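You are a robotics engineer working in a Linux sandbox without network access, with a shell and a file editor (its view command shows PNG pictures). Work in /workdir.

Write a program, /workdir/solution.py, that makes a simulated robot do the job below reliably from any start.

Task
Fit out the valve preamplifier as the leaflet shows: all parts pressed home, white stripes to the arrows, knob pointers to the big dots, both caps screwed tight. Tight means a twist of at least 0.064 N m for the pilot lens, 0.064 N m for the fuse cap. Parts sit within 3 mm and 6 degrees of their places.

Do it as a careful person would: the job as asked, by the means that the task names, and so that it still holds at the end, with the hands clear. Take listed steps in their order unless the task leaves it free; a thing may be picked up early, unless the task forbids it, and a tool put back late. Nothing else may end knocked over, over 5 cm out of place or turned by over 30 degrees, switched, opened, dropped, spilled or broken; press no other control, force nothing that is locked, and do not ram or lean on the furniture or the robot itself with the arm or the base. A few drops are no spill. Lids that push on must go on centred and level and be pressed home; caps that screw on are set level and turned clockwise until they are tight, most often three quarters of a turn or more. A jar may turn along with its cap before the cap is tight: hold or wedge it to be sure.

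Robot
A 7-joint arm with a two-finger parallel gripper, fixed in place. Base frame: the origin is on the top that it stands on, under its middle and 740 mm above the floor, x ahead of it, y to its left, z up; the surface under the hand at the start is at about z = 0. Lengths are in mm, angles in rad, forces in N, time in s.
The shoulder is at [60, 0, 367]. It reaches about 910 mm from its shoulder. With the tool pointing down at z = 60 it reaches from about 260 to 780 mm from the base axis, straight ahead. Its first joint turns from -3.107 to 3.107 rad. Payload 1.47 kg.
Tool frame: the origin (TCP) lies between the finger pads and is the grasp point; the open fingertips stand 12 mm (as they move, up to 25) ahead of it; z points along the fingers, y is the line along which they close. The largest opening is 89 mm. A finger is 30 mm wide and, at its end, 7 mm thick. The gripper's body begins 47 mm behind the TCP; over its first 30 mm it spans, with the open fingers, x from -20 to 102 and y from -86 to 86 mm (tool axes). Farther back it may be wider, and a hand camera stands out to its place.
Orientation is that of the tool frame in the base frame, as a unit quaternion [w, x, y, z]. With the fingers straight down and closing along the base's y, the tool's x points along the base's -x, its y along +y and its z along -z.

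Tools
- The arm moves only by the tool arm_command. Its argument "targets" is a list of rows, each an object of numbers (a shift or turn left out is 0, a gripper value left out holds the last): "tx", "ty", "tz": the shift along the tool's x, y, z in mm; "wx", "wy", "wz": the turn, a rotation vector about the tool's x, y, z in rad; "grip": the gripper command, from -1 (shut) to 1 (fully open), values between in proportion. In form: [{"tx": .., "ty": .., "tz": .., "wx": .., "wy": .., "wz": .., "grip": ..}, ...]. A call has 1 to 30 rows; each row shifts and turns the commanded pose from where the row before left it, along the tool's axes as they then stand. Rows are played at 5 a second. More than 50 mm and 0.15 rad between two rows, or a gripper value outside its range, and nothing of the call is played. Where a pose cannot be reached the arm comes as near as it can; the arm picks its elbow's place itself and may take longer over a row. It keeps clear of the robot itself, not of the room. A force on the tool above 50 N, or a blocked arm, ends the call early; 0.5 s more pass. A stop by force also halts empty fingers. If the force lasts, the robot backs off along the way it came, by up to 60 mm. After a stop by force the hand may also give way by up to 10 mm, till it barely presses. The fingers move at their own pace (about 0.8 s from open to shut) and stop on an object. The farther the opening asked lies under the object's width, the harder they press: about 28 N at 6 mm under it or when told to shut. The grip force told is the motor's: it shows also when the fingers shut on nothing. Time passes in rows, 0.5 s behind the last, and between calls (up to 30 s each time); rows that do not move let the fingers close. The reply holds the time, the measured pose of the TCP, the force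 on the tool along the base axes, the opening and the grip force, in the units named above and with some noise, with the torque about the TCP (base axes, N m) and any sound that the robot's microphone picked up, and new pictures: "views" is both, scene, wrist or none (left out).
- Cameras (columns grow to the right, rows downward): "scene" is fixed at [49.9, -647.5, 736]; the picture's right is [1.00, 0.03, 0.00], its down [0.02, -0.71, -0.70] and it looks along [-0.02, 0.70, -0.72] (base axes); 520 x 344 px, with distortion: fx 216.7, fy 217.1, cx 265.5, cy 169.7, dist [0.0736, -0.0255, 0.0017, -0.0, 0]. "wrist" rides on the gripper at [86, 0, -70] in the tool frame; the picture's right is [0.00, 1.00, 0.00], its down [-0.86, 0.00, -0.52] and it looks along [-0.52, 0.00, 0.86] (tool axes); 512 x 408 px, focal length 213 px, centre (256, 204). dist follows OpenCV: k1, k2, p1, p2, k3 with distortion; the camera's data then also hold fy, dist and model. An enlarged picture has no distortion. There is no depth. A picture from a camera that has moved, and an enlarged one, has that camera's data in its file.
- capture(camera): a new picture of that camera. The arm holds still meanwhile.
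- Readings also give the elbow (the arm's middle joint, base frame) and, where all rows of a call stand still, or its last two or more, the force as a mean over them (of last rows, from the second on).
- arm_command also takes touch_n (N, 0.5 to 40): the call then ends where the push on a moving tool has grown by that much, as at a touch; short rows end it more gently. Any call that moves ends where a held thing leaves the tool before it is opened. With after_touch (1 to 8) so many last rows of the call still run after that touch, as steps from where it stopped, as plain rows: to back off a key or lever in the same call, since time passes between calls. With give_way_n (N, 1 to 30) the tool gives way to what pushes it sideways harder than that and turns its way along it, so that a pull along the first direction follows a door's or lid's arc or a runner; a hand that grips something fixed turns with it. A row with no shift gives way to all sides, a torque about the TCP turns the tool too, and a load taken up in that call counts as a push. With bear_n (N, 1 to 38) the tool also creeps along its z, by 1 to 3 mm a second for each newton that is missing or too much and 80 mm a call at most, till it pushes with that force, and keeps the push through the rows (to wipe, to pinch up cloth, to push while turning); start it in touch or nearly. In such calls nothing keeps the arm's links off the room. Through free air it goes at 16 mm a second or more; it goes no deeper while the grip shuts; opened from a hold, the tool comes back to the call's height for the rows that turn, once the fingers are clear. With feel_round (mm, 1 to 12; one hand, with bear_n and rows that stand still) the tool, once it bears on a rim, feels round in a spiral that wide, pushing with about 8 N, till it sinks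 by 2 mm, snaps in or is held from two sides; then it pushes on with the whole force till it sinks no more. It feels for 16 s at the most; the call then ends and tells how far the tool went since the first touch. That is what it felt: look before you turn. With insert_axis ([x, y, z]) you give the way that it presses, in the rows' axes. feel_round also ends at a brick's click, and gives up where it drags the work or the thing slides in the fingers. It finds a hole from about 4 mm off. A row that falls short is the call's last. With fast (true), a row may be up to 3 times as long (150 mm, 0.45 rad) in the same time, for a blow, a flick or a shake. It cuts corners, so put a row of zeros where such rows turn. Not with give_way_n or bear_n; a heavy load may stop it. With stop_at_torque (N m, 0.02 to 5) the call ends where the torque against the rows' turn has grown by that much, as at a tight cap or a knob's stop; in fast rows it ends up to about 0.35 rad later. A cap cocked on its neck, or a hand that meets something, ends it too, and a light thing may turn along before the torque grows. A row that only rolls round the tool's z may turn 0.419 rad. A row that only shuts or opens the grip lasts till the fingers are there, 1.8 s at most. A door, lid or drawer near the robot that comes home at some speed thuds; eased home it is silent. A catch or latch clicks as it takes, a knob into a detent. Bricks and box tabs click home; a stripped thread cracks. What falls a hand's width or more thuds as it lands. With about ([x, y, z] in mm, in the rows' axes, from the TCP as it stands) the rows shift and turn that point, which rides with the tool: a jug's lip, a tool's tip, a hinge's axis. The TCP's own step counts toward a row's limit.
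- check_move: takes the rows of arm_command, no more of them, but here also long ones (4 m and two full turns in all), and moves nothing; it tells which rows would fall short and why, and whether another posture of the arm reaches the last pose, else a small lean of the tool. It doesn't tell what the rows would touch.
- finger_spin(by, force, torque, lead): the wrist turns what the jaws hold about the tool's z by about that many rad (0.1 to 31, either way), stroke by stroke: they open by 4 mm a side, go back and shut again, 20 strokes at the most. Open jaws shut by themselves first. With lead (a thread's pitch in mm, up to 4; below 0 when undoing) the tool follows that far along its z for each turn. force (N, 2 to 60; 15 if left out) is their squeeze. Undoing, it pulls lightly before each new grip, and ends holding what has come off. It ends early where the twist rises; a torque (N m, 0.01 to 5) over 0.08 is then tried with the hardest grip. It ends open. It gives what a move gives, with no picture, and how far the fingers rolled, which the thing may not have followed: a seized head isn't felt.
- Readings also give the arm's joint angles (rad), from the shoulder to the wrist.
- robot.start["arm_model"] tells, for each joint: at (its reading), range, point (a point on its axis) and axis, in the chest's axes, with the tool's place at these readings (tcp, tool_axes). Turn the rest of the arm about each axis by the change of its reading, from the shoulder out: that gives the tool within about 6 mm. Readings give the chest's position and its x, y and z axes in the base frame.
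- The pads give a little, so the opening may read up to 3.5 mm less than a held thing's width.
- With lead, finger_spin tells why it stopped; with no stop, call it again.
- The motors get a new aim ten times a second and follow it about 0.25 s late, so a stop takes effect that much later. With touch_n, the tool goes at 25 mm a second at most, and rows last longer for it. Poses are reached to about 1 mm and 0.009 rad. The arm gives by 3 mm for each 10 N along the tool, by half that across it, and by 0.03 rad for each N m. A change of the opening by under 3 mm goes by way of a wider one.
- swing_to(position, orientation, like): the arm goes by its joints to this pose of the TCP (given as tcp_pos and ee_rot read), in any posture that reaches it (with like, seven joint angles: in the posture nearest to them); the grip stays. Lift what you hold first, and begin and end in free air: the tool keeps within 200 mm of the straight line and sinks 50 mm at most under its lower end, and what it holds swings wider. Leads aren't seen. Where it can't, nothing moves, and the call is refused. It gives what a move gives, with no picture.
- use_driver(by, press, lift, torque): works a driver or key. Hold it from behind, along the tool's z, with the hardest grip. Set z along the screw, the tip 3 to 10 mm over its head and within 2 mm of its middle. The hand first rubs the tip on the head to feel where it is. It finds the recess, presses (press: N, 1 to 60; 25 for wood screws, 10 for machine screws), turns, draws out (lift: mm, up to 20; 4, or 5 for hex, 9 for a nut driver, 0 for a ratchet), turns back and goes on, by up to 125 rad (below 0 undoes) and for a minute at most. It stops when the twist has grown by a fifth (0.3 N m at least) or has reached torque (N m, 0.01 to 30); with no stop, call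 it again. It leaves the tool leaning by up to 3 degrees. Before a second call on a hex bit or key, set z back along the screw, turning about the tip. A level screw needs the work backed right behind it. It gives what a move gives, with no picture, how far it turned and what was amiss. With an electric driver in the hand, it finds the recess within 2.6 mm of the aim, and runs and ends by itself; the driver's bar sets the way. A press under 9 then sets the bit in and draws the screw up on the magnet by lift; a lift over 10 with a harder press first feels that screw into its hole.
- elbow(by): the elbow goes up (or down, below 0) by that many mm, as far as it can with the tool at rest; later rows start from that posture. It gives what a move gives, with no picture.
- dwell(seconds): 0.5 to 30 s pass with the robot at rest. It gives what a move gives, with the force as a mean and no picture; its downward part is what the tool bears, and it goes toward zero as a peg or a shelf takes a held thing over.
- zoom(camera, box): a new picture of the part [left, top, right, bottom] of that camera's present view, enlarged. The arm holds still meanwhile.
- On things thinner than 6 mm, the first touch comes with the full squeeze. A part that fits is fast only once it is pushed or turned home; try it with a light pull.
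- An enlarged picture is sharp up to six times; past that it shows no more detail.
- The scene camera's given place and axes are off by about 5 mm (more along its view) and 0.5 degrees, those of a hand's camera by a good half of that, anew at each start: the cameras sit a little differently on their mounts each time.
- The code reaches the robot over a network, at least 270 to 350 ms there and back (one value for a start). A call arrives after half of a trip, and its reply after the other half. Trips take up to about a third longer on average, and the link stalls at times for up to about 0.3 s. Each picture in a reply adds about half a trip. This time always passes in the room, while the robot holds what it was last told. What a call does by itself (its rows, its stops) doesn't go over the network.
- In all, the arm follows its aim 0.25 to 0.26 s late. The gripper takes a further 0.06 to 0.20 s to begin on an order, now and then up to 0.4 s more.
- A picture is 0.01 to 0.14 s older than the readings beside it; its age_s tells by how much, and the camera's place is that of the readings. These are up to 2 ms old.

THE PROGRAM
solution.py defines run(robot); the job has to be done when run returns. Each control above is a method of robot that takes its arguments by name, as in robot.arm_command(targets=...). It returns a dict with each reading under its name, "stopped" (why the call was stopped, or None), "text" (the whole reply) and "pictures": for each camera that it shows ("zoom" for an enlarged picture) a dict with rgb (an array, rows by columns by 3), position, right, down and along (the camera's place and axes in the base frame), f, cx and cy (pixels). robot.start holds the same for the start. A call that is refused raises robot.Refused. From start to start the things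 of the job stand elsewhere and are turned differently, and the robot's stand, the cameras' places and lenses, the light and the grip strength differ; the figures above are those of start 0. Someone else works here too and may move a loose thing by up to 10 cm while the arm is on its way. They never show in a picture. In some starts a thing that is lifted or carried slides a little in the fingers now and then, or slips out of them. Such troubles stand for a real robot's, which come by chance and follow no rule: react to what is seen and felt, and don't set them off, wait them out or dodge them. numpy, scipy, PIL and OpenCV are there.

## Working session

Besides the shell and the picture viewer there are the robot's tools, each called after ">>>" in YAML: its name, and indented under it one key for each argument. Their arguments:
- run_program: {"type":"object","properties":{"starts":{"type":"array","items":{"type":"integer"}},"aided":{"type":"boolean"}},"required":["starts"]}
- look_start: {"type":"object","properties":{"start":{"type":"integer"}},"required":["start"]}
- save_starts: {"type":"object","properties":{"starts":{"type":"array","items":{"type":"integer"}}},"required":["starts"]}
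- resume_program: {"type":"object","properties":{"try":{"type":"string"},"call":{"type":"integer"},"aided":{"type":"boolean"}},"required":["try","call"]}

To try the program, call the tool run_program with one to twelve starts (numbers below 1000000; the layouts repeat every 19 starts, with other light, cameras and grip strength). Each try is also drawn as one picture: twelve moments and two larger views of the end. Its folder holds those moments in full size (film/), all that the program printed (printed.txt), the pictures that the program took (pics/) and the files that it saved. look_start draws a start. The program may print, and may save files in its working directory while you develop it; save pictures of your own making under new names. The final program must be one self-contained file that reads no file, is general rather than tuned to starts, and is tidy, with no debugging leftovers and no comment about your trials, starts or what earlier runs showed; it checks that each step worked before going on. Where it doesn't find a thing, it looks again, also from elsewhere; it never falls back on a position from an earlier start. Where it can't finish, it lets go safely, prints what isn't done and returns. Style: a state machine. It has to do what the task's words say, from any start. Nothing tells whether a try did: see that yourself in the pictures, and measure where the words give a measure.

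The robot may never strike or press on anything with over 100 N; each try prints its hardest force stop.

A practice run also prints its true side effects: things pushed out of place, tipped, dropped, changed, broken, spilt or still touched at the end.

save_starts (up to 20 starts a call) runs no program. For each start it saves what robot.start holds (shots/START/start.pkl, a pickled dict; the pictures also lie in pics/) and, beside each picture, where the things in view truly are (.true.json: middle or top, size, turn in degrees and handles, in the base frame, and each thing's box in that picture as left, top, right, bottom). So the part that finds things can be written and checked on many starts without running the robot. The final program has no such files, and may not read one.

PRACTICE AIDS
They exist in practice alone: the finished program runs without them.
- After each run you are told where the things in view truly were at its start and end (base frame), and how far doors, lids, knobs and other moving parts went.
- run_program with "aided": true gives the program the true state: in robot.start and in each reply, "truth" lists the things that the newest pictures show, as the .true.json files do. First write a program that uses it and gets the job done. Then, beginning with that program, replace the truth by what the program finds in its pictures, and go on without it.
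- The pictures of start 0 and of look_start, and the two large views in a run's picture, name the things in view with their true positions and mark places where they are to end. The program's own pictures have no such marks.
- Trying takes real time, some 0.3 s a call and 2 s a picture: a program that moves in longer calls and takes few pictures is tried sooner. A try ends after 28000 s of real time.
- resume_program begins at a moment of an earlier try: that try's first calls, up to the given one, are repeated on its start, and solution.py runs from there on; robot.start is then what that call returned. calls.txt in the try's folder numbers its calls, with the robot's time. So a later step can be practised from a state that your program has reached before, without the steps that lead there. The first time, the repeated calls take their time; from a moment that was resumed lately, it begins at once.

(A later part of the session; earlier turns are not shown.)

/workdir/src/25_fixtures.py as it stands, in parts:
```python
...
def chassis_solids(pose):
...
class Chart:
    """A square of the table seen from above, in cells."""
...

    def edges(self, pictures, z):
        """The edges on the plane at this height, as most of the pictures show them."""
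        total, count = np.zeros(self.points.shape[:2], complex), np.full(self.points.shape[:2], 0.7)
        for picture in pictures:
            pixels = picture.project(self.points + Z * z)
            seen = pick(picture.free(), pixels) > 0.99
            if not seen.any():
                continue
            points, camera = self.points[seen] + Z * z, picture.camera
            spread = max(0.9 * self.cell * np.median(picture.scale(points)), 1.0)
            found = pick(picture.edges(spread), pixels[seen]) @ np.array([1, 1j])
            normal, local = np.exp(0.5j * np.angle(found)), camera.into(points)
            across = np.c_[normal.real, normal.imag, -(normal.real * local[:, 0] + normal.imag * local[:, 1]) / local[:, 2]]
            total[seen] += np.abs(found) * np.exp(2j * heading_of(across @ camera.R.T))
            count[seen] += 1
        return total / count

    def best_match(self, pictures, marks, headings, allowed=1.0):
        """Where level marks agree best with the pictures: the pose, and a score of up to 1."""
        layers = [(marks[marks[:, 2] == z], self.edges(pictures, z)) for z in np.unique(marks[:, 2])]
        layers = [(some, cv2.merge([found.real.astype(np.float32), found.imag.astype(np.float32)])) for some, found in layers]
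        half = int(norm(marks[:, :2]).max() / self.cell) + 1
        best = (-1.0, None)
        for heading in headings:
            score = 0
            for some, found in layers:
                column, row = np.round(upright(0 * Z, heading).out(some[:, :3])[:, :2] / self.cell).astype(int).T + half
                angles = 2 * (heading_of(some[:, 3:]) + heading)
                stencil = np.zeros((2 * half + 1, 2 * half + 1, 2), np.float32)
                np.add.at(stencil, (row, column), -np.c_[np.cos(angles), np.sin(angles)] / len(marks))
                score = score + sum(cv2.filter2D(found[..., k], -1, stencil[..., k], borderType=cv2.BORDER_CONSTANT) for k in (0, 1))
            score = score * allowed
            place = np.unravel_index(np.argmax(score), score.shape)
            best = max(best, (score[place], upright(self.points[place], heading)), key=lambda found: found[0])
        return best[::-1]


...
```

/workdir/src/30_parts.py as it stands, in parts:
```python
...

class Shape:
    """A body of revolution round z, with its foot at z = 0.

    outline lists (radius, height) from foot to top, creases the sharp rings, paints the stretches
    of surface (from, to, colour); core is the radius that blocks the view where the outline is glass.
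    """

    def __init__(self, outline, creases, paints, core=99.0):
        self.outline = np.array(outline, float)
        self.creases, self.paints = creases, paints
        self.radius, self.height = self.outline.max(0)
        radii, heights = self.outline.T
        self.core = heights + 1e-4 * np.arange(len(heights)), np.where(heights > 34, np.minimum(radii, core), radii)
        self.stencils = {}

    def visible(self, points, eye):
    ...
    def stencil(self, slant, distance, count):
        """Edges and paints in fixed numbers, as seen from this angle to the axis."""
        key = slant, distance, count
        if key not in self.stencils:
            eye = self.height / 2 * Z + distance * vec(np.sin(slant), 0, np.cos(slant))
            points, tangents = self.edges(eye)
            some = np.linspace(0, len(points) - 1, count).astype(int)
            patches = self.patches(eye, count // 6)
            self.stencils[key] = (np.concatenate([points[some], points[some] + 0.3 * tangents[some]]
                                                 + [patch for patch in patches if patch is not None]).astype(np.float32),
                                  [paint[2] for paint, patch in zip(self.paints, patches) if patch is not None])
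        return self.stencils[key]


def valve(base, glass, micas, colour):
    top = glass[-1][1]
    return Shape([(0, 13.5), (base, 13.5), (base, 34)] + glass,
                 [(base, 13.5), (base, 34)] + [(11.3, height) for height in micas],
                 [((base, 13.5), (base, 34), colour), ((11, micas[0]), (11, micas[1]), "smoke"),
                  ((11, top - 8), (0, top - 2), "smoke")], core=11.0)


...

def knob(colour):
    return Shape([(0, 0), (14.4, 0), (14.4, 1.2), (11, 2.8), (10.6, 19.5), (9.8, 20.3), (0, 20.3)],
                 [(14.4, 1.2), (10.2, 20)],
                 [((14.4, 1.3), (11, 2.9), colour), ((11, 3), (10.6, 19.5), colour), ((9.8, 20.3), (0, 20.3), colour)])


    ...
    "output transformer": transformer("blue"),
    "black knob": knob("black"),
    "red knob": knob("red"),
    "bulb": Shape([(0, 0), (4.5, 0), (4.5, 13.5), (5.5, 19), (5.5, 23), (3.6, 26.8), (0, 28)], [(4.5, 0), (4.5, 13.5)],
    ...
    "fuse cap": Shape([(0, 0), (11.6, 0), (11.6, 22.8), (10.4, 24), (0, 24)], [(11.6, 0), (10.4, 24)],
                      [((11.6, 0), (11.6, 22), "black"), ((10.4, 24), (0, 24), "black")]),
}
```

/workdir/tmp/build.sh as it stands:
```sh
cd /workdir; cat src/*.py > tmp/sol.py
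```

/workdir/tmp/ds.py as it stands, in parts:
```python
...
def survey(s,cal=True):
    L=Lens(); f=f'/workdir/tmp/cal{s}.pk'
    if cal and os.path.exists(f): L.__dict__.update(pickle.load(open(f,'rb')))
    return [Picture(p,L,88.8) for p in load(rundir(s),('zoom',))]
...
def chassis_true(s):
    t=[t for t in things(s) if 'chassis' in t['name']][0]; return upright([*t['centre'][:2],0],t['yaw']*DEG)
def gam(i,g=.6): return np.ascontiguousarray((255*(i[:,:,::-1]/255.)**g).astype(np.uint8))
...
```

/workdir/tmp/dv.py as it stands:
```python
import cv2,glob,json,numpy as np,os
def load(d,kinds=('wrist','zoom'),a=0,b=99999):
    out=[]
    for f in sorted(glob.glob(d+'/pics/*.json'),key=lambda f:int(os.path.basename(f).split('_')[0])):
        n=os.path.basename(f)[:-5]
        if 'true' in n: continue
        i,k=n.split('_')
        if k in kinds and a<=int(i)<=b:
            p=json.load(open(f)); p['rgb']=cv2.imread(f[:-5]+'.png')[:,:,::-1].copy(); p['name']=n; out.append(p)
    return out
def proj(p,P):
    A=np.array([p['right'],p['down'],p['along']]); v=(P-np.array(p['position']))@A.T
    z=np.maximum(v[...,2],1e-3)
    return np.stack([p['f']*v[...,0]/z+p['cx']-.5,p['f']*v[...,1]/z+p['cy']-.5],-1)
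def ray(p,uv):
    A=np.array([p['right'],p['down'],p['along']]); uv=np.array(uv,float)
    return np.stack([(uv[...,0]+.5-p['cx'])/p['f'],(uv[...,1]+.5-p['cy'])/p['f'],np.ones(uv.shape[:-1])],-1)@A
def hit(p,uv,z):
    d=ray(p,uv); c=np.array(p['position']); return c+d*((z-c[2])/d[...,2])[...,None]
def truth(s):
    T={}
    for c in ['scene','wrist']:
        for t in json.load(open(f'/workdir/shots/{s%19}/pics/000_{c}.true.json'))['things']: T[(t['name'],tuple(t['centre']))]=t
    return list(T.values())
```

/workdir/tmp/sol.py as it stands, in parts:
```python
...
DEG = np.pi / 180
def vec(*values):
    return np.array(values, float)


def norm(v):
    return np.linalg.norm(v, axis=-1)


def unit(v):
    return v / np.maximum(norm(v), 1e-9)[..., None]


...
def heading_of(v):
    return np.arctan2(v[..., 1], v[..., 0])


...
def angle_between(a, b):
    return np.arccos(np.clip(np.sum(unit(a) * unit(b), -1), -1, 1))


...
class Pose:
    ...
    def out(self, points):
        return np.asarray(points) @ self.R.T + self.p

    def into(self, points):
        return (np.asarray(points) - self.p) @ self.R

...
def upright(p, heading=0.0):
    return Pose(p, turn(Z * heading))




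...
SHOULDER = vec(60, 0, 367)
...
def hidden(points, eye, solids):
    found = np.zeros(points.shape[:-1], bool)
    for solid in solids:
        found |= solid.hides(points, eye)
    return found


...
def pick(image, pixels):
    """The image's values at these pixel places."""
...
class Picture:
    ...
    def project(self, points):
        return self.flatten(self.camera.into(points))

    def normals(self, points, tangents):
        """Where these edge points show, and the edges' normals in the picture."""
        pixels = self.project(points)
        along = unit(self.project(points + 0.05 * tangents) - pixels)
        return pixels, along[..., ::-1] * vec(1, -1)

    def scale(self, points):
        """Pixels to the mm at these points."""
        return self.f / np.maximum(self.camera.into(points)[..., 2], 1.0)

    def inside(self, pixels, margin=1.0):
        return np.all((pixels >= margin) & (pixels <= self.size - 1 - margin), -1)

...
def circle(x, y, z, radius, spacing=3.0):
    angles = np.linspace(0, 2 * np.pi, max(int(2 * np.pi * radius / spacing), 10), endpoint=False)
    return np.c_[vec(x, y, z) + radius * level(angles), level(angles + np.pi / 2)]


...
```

```bash
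cd /workdir && python3 - <<'E'
import re
s=open('src/30_parts.py').read()
s=s.replace('''    of surface (from, to, colour); core is the radius that blocks the view where the outline is glass.
    """

    def __init__(self, outline, creases, paints, core=99.0):''','''    of surface (from, to, colour); core is what blocks the view where the outline is glass.
    """

    def __init__(self, outline, creases, paints, core=None):''')
s=s.replace('''        radii, heights = self.outline.T
        self.core = heights + 1e-4 * np.arange(len(heights)), np.where(heights > 34, np.minimum(radii, core), radii)
''','''        radii, heights = np.array(core or outline, float).T
        self.core = heights + 1e-4 * np.arange(len(heights)), radii
''')
s=s.replace('''    top = glass[-1][1]
    return Shape([(0, 13.5), (base, 13.5), (base, 34)] + glass,
                 [(base, 13.5), (base, 34)] + [(11.3, height) for height in micas],
                 [((base, 13.5), (base, 34), colour), ((11, micas[0]), (11, micas[1]), "smoke"),
                  ((11, top - 8), (0, top - 2), "smoke")], core=11.0)''','''    foot, top = [(0, 13.5), (base, 13.5), (base, 34)], glass[-1][1]
    return Shape(foot + glass, foot[1:] + [(11.3, height) for height in micas],
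                 [((base, 13.5), (base, 34), colour), ((11, micas[0]), (11, micas[1]), "smoke"),
                  ((11, top - 8), (0, top - 2), "smoke")], foot + [(11, 34), (11, top - 8), (0, top - 2)])''')
s=s.replace('''            self.stencils[key] = (np.concatenate([points[some], points[some] + 0.3 * tangents[some]]
                                                 + [patch for patch in patches if patch is not None]).astype(np.float32),
                                  [paint[2] for paint, patch in zip(self.paints, patches) if patch is not None])''','''            paints = [list(PAINTS).index(paint[2]) for paint, patch in zip(self.paints, patches) if patch is not None]
            points = np.concatenate([points[some] + 0.3 * tangents[some], points[some]] + [p for p in patches if p is not None])
            self.stencils[key] = np.c_[points, np.ones(len(points))].T.astype(np.float32), np.repeat(paints, count // 6).astype(int)''')
s=s.replace('''class Shape:''','''PAINTS = {
    "black": ((0.12, -0.02, -1.3), (0.14, 0.18, 0.75)), "smoke": ((0.09, 0.08, -0.3), (0.08, 0.09, 0.7)),
    "gloss": ((0.11, 0.06, -0.2), (0.10, 0.12, 1.0)), "steel": ((0.03, 0.16, 0.7), (0.12, 0.12, 0.55)),
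    "red": ((1.2, -0.1, -0.5), (0.45, 0.22, 1.2)), "brown": ((0.5, -0.33, -0.7), (0.17, 0.17, 0.6)),
    "green": ((-0.55, -0.33, -0.3), (0.24, 0.2, 1.0)), "blue": ((-0.3, 0.58, -0.2), (0.22, 0.22, 1.0)),
    "brass": ((0.2, -0.85, -0.7), (0.15, 0.35, 0.7)), "cream": ((0.08, 0.02, 0.6), (0.14, 0.16, 0.5)),
}


class Shape:''')
s=s.replace('''def knob(colour):''','''def knob(colour, top):''').replace('''((9.8, 20.3), (0, 20.3), colour)])''','''((9.8, 20.3), (0, 20.3), top)])''')
s=s.replace('knob("black")','knob("black", "gloss")').replace('knob("red")','knob("red", "red")').replace('((10.4, 24), (0, 24), "black")','((10.4, 24), (0, 24), "gloss")')
open('src/30_parts.py','w').write(s)

s=open('src/25_fixtures.py').read()
a=s.index('    def edges(self, pictures, z):'); b=s.index('    def best_match')
s=s[:a]+'''    def warp(self, picture, image, z):
        """The image as it falls on the plane at this height."""
        camera = picture.camera
        lens = np.array([[picture.f, 0, picture.middle[0]], [0, picture.f, picture.middle[1]], [0, 0, 1]])
        mapping = lens @ camera.R.T @ np.column_stack([X * self.cell, Y * self.cell, self.corner + Z * z - camera.p])
        warped = cv2.warpPerspective(image, mapping, self.points.shape[:2], flags=cv2.INTER_LINEAR | cv2.WARP_INVERSE_MAP)
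        return warped

    def at(self, layer, points):
        return pick(layer, (points - self.corner)[..., :2] / self.cell)

    def edges(self, pictures, z):
        """The edges on the plane at this height, as most of the pictures show them."""
        total, count = np.zeros(self.points.shape[:2], complex), np.full(self.points.shape[:2], 0.7)
        for picture in pictures:
            seen = self.warp(picture, picture.free(), z) > 0.99
            if not seen.any():
                continue
            points, camera = self.points[seen] + Z * z, picture.camera
            spread = max(0.9 * self.cell * np.median(picture.scale(points)), 1.0)
            found = self.warp(picture, picture.edges(spread), z)[seen] @ np.array([1, 1j])
            normal, local = np.exp(0.5j * np.angle(found)), camera.into(points)
            across = np.c_[normal.real, normal.imag, -(normal.real * local[:, 0] + normal.imag * local[:, 1]) / local[:, 2]]
            total[seen] += np.abs(found) * np.exp(2j * heading_of(across @ camera.R.T))
            count[seen] += 1
        return total / count

'''+s[b:]
open('src/25_fixtures.py','w').write(s)
E
cat > src/35_finding.py <<'E'


# ------------------------------------------------------------- finding parts

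def untable(tints):
    """Near 1 where a tint is not that of the table, lit or in shade."""
    off = (tints[..., 0] / 0.06) ** 2 + (tints[..., 1] / 0.06) ** 2 + (np.maximum(-0.8 - tints[..., 2], 0) / 0.4) ** 2
    return 1 - np.exp(-0.5 * off)


class Clues:
    """A picture's edges and paints, in a form against which many guesses are scored quickly."""

    def __init__(self, picture, spread=1.7):
        self.picture = picture
        tints = picture.tints()
        strange = untable(tints)
        paints = [strange * np.exp(-0.5 * cv2.transform(((tints - np.float32(tint)) / np.float32(width)) ** 2, np.ones((1, 3))))
                  for tint, width in PAINTS.values()]
        free = picture.free()
        layers = [paint * free for paint in paints] + list(cv2.split(picture.edges(spread))) + [free, strange]
        self.layers = (127 * np.array(layers)).astype(np.int8).reshape(len(layers), -1)

    def layer(self, index):
        return self.layers[index].reshape(self.picture.rgb.shape[:2]).astype(np.float32) / 127

    def score(self, shape, feet, axes, screens, count):
        """For each guess: how well its edges agree, how well its paints agree, and how much of it shows."""
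        picture, camera = self.picture, self.picture.camera
        result = np.zeros((len(feet), 3), np.float32)
        middles = feet + axes * shape.height / 2
        chosen = np.flatnonzero(picture.inside(picture.project(middles), -10))
        clear = sum(~hidden(middles[chosen] + axes[chosen] * shape.height * end, camera.p, screens) for end in (-0.2, 0.4)) / 2
        sights = camera.p - middles[chosen]
        slants = np.round(angle_between(sights, axes[chosen]) / 0.12)
        ranges = np.round(np.log(norm(sights)) / 0.5)
        lens = np.array([[picture.f, 0, picture.middle[0] + 0.5], [0, picture.f, picture.middle[1] + 0.5], [0, 0, 1]]) @ camera.R.T
        width, height = picture.size.astype(int)
        for slant, distance in set(zip(slants, ranges)):
            stencil, paints = shape.stencil(0.12 * slant, np.exp(0.5 * distance), count)
            group = np.flatnonzero((slants == slant) & (ranges == distance))
            for some in np.array_split(group, len(group) // 3000 + 1):
                up = axes[chosen[some]]
                across = unit(np.cross(up, sights[some]))
                frames = np.stack([np.cross(across, up), across, up, feet[chosen[some]] - camera.p]) @ lens.T
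                u, v, depth = frames.T.astype(np.float32) @ stencil
                u, v = u / depth, v / depth
                du, dv = u[:, :count] - u[:, count:2 * count], v[:, :count] - v[:, count:2 * count]
                index = np.clip(v[:, count:], 0, height - 1).astype(np.int32) * width + np.clip(u[:, count:], 0, width - 1).astype(np.int32)
                rim, face = index[:, :count], index[:, count:]
                agree = (self.layers[-4][rim] * (dv * dv - du * du) - self.layers[-3][rim] * 2 * du * dv) / (du * du + dv * dv + 1e-9)
                shown = self.layers[-2][rim].mean(1) / 127
                paint = self.layers[paints, face].mean(1) if len(paints) else agree.mean(1)
                weight = clear[some] * shown ** 2
                result[chosen[some]] = np.c_[agree.mean(1) / 127, paint / 127, shown] * (weight / np.maximum(shown, 0.01))[:, None]
        return result


def agreement(shape, feet, axes, clues, screens, count=36):
    """How well the pictures bear out these guesses, by their edges and by their paints, from 0 to 1."""
    total = sum(one.score(shape, feet, axes, screens, count) for one in clues)
    return np.maximum(total[:, :2], 0) / (total[:, 2:] + 0.25)


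def merit(agreements):
    return agreements[:, 0] * (0.25 + agreements[:, 1]) ** 0.7
E
cat > tmp/t4.py <<'E'
from ds import *
import sys
def run(s):
    t0=time.time(); P=survey(s); T=chassis_true(s); scr=chassis_solids(T)[:2]
    ch=Chart(SHOULDER+X*200,720,3.0)
    C=[Clues(p) for p in P if untable(p.tints()[::8,::8]).mean()<0.9]; t1=time.time()
    occ={}
    for z in (0,12,24,45,70,86):
        tot=0; cnt=0.01
        for c in C:
            f=ch.warp(c.picture,c.layer(-2),z); tot=tot+f*ch.warp(c.picture,c.layer(-1),z); cnt=cnt+f
        occ[z]=(tot/cnt).astype(np.float32)
    print(s,len(C),t1-t0,time.time()-t1)
    return np.hstack([(255*cv2.merge([occ[a],occ[b],occ[c]])).astype(np.uint8) for a,b,c in((12,12,12),(12,45,86))])
a=[run(s) for s in (19,27,22,36)]
cv2.imwrite('tmp/a.png',np.vstack([np.hstack(a[:2]),np.hstack(a[2:])]))
E
sh tmp/build.sh; python3 tmp/t4.py
```

```text
19 32 4.8664281368255615 2.022779703140259
27 33 5.370925188064575 1.9670438766479492
22 29 4.665511608123779 1.1517503261566162
36 31 4.15808629989624 1.3273861408233643
```

View /workdir/tmp/a.png

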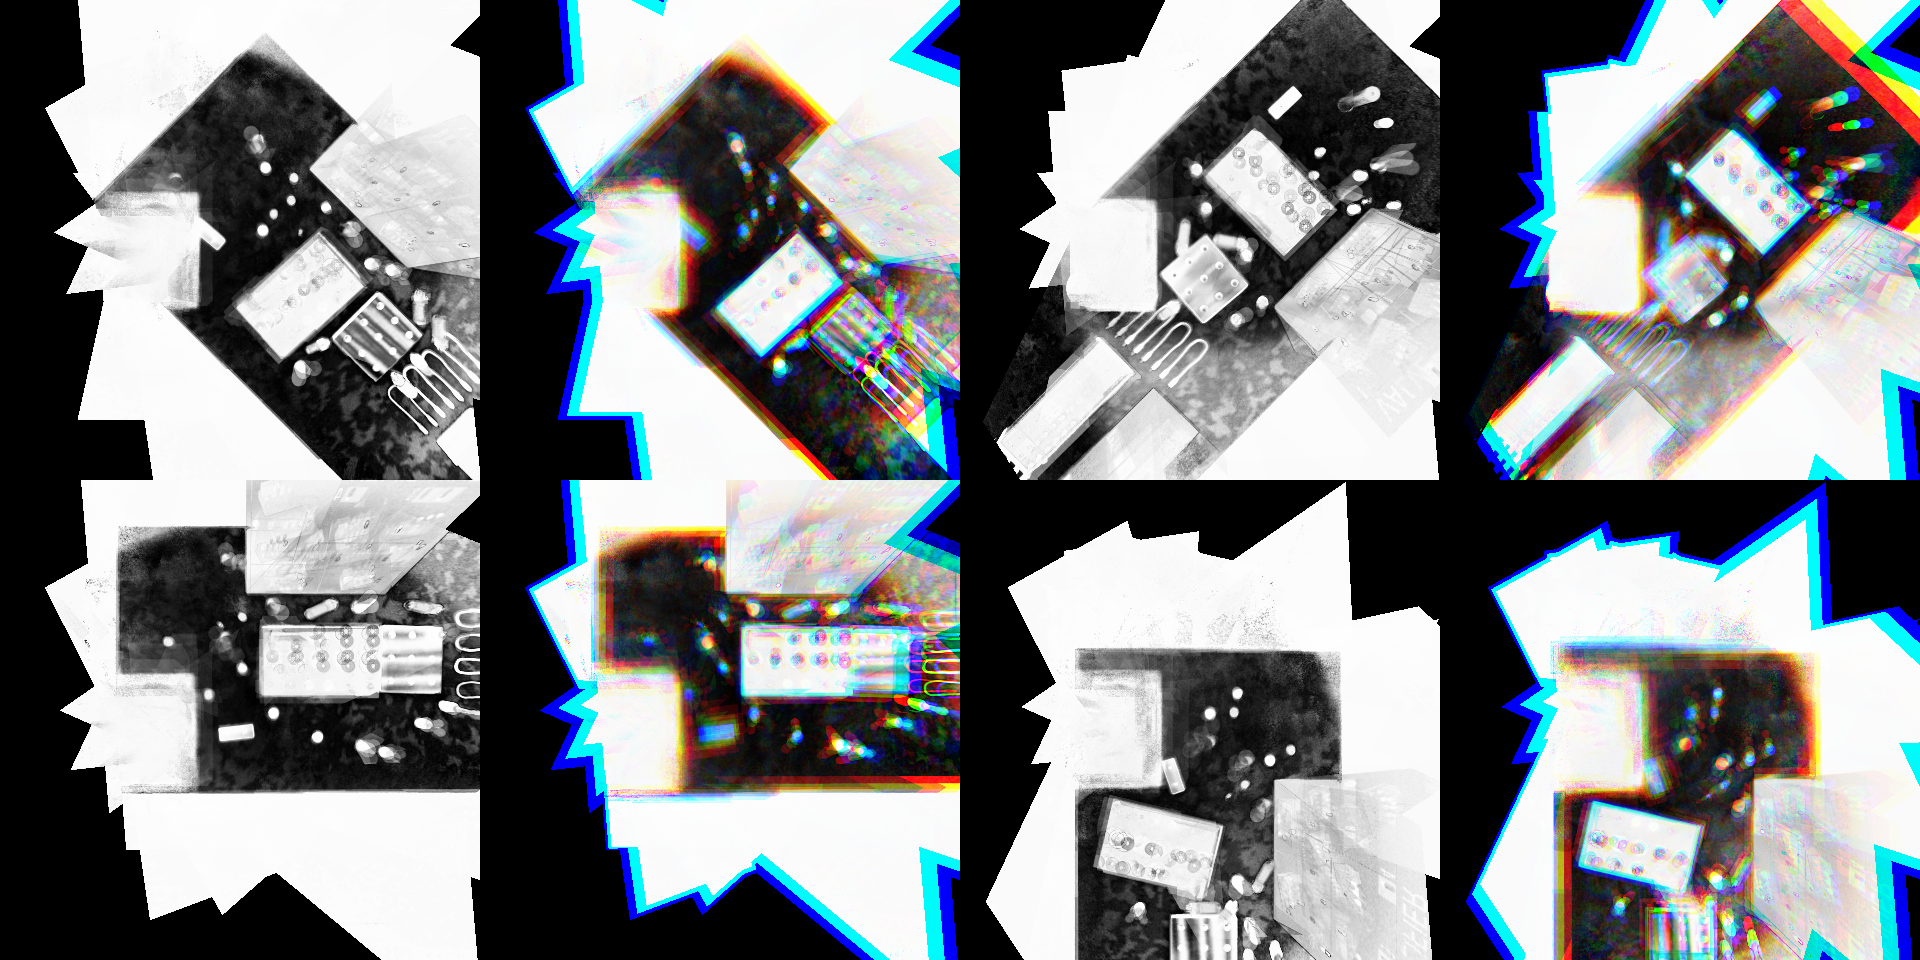

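```bash
cd /workdir && cat > tmp/t5.py <<'E'
from ds import *
from scipy.optimize import minimize
def outline(q,sh):
    w,z0,z1,d=sh; c=[vec(w,0,z0),vec(w,d,z1),vec(-w,d,z1),vec(-w,0,z0),vec(w,0,z0)]; P=[];T=[]
    for a,b in zip(c,c[1:]): P.append(np.linspace(a,b,40)); T.append(np.tile(unit(b-a),(40,1)))
    return q.out(np.concatenate(P)),np.concatenate(T)@q.R.T
for s,q0 in ((22,(490,-380,180)),(36,(415,385,-90)),(19,(620,-62,-135)),(27,(635,40,-45))):
    P=survey(s); x=np.r_[q0,210,10,250,170]
    for sp in (14,8,4,2):
        E=[p.edges(sp) for p in P]
        def cost(x):
            pts,tn=outline(upright([x[0],x[1],0],x[2]*DEG),x[3:]); tot=0
            for p,e in zip(P,E):
                u,n=p.normals(pts,tn); ok=p.inside(u)
                if ok.any(): v=pick(e,u[ok]); n=n[ok]; tot+=np.sum(v[:,0]*(n[:,0]**2-n[:,1]**2)+v[:,1]*2*n[:,0]*n[:,1])
            return -tot
        r=minimize(cost,x,method='Nelder-Mead',options=dict(initial_simplex=np.r_[[x],x+np.diag([1,1,.2,1,1,2,2])*sp*1.5],maxfev=350)); x=r.x
    print(s,x,r.fun)
    pts,_=outline(upright([x[0],x[1],0],x[2]*DEG),x[3:]); V=sorted(P,key=lambda p:-p.inside(p.project(pts)).sum())[:4]; ims=[]
    for p in V:
        im=gam(p.rgb,.8)
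        for u in p.project(pts): cv2.circle(im,tuple(np.clip(u,-9,999).astype(int)),2,(0,0,255),-1)
        ims.append(cv2.resize(im,None,fx=.8,fy=.8))
    row=np.hstack(ims); A=row if s==22 else np.vstack([A,row])
cv2.imwrite('tmp/a.png',A)
E
python3 tmp/t5.py
```

```text
22 [ 489.17 -381.21  179.96  209.64    2.3   266.34  150.98] -357.7866056452097
36 [482.13 390.89 -90.02 210.16   3.   160.83  93.22] -424.2431759874303
19 [ 619.04  -65.13 -135.62  212.43   -2.92  266.53  149.09] -350.6276101448794
27 [633.33  51.83 -44.85 211.7   -1.04 267.48 147.46] -332.38322523286183
```

View /workdir/tmp/a.png

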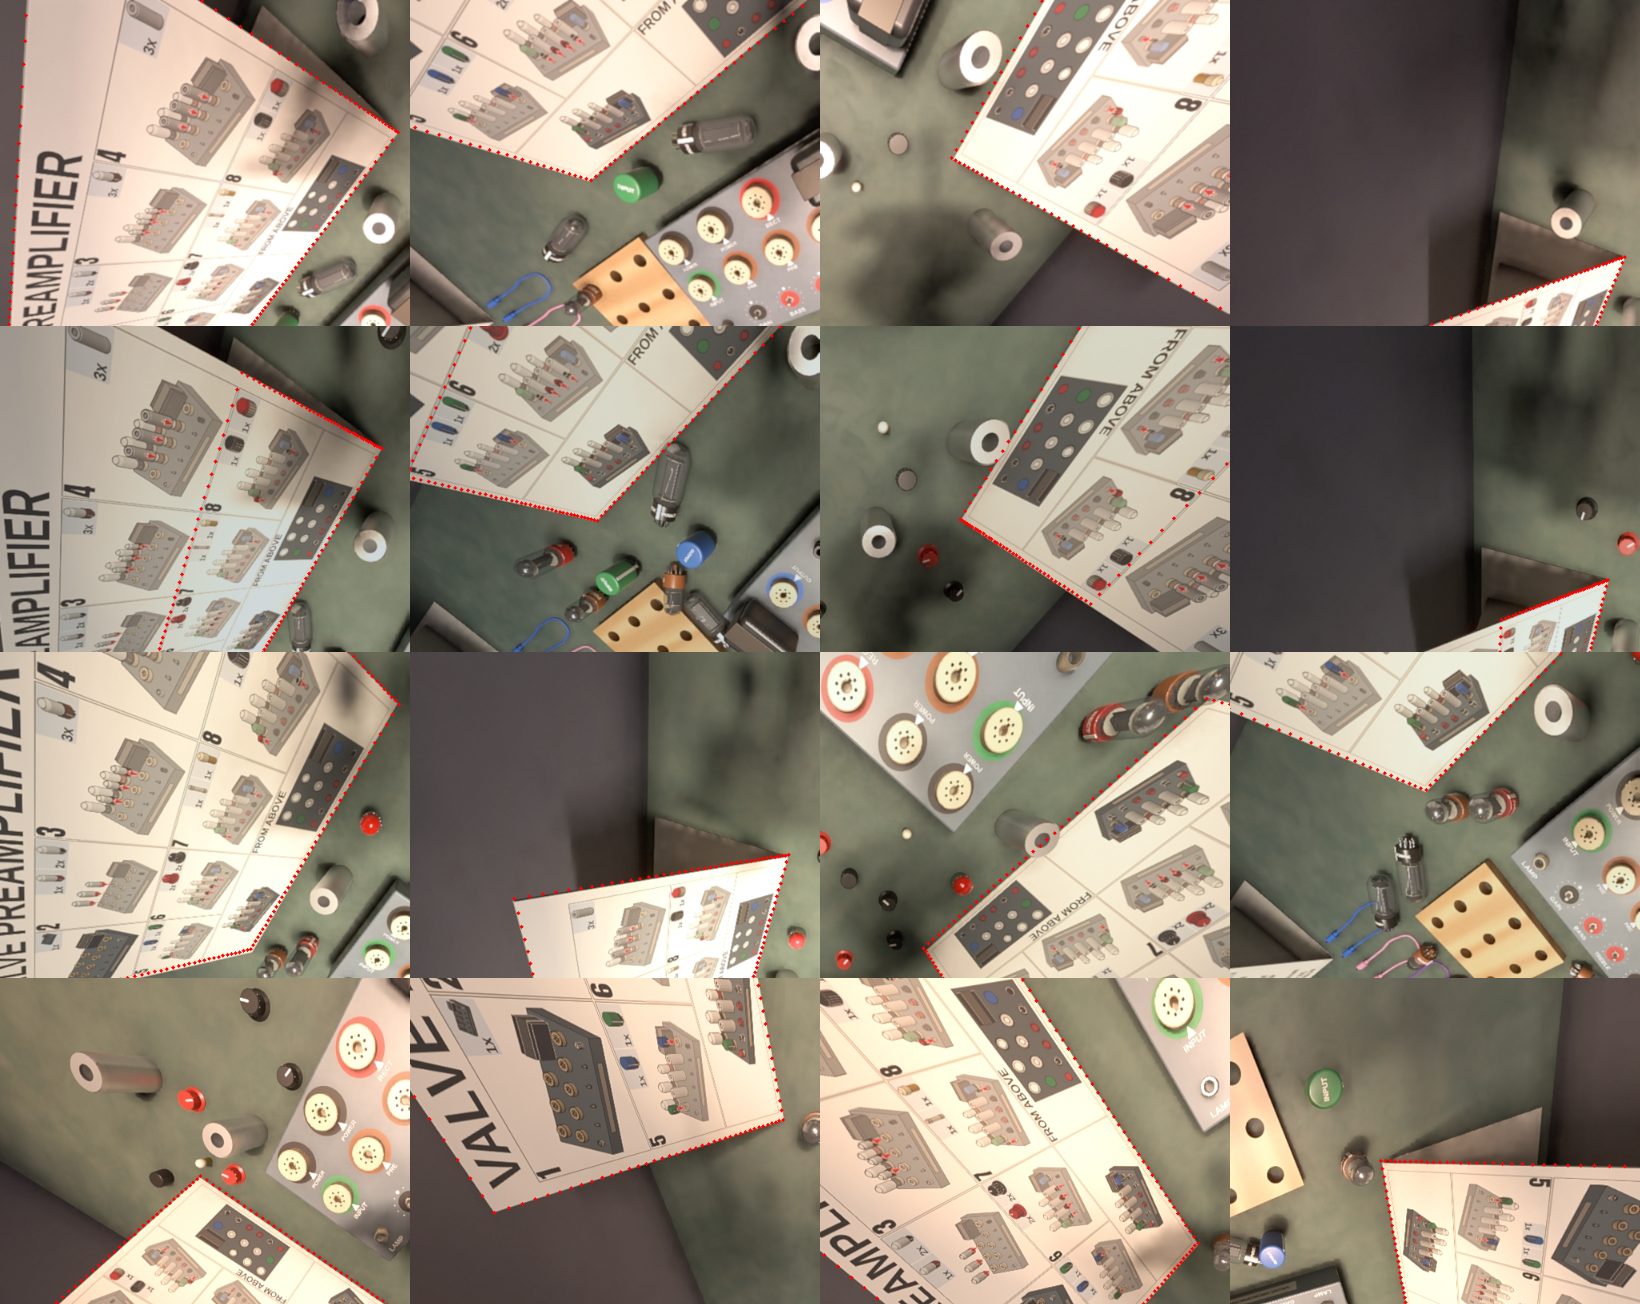

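```bash
cd /workdir && ls && wc -l src/*.py && ls tmp runs
```

```text
pics
runs
shots
solution.py
src
start0
tmp
  104 src/00_head.py
  112 src/10_arm.py
   76 src/15_solids.py
  163 src/20_vision.py
  113 src/25_fixtures.py
  128 src/30_parts.py
   66 src/35_finding.py
  762 total
runs:
002_start2
003_start2
004_start2
005_start21
005_start3
006_start3
007_start0
007_start3
007_start6
008_start1
008_start10
008_start2
008_start4
008_start5
008_start7
008_start8
008_start9
009_start3
010_start3
011_start3
012_start3
013_start19
013_start20
013_start21
013_start22
013_start23
013_start24
013_start25
013_start26
013_start27
013_start28
014_start29
014_start30
014_start31
014_start32
014_start33
014_start34
014_start35
014_start36
014_start37

tmp:
a.png
b.png
build.sh
cal19.pk
cal20.pk
cal21.pk
cal22.pk
cal23.pk
cal24.pk
cal25.pk
cal26.pk
cal27.pk
cal28.pk
cal29.pk
cal30.pk
cal31.pk
cal32.pk
cal33.pk
cal34.pk
cal35.pk
cal36.pk
cal37.pk
ds.py
dv.py
e1.py
e2.py
e3.py
e4.py
exp2.py
explib.py
m.py
meas1.py
meas2.py
meas3.py
meas4.py
meas5.py
mk.sh
mount3.pk
o2.py
ortho.py
scene0.png
scene1.png
sheet.py
sol.py
t1.py
t2.py
t3.py
t4.py
t5.py
tints.pk
wrist0.png
wrist1.png
```

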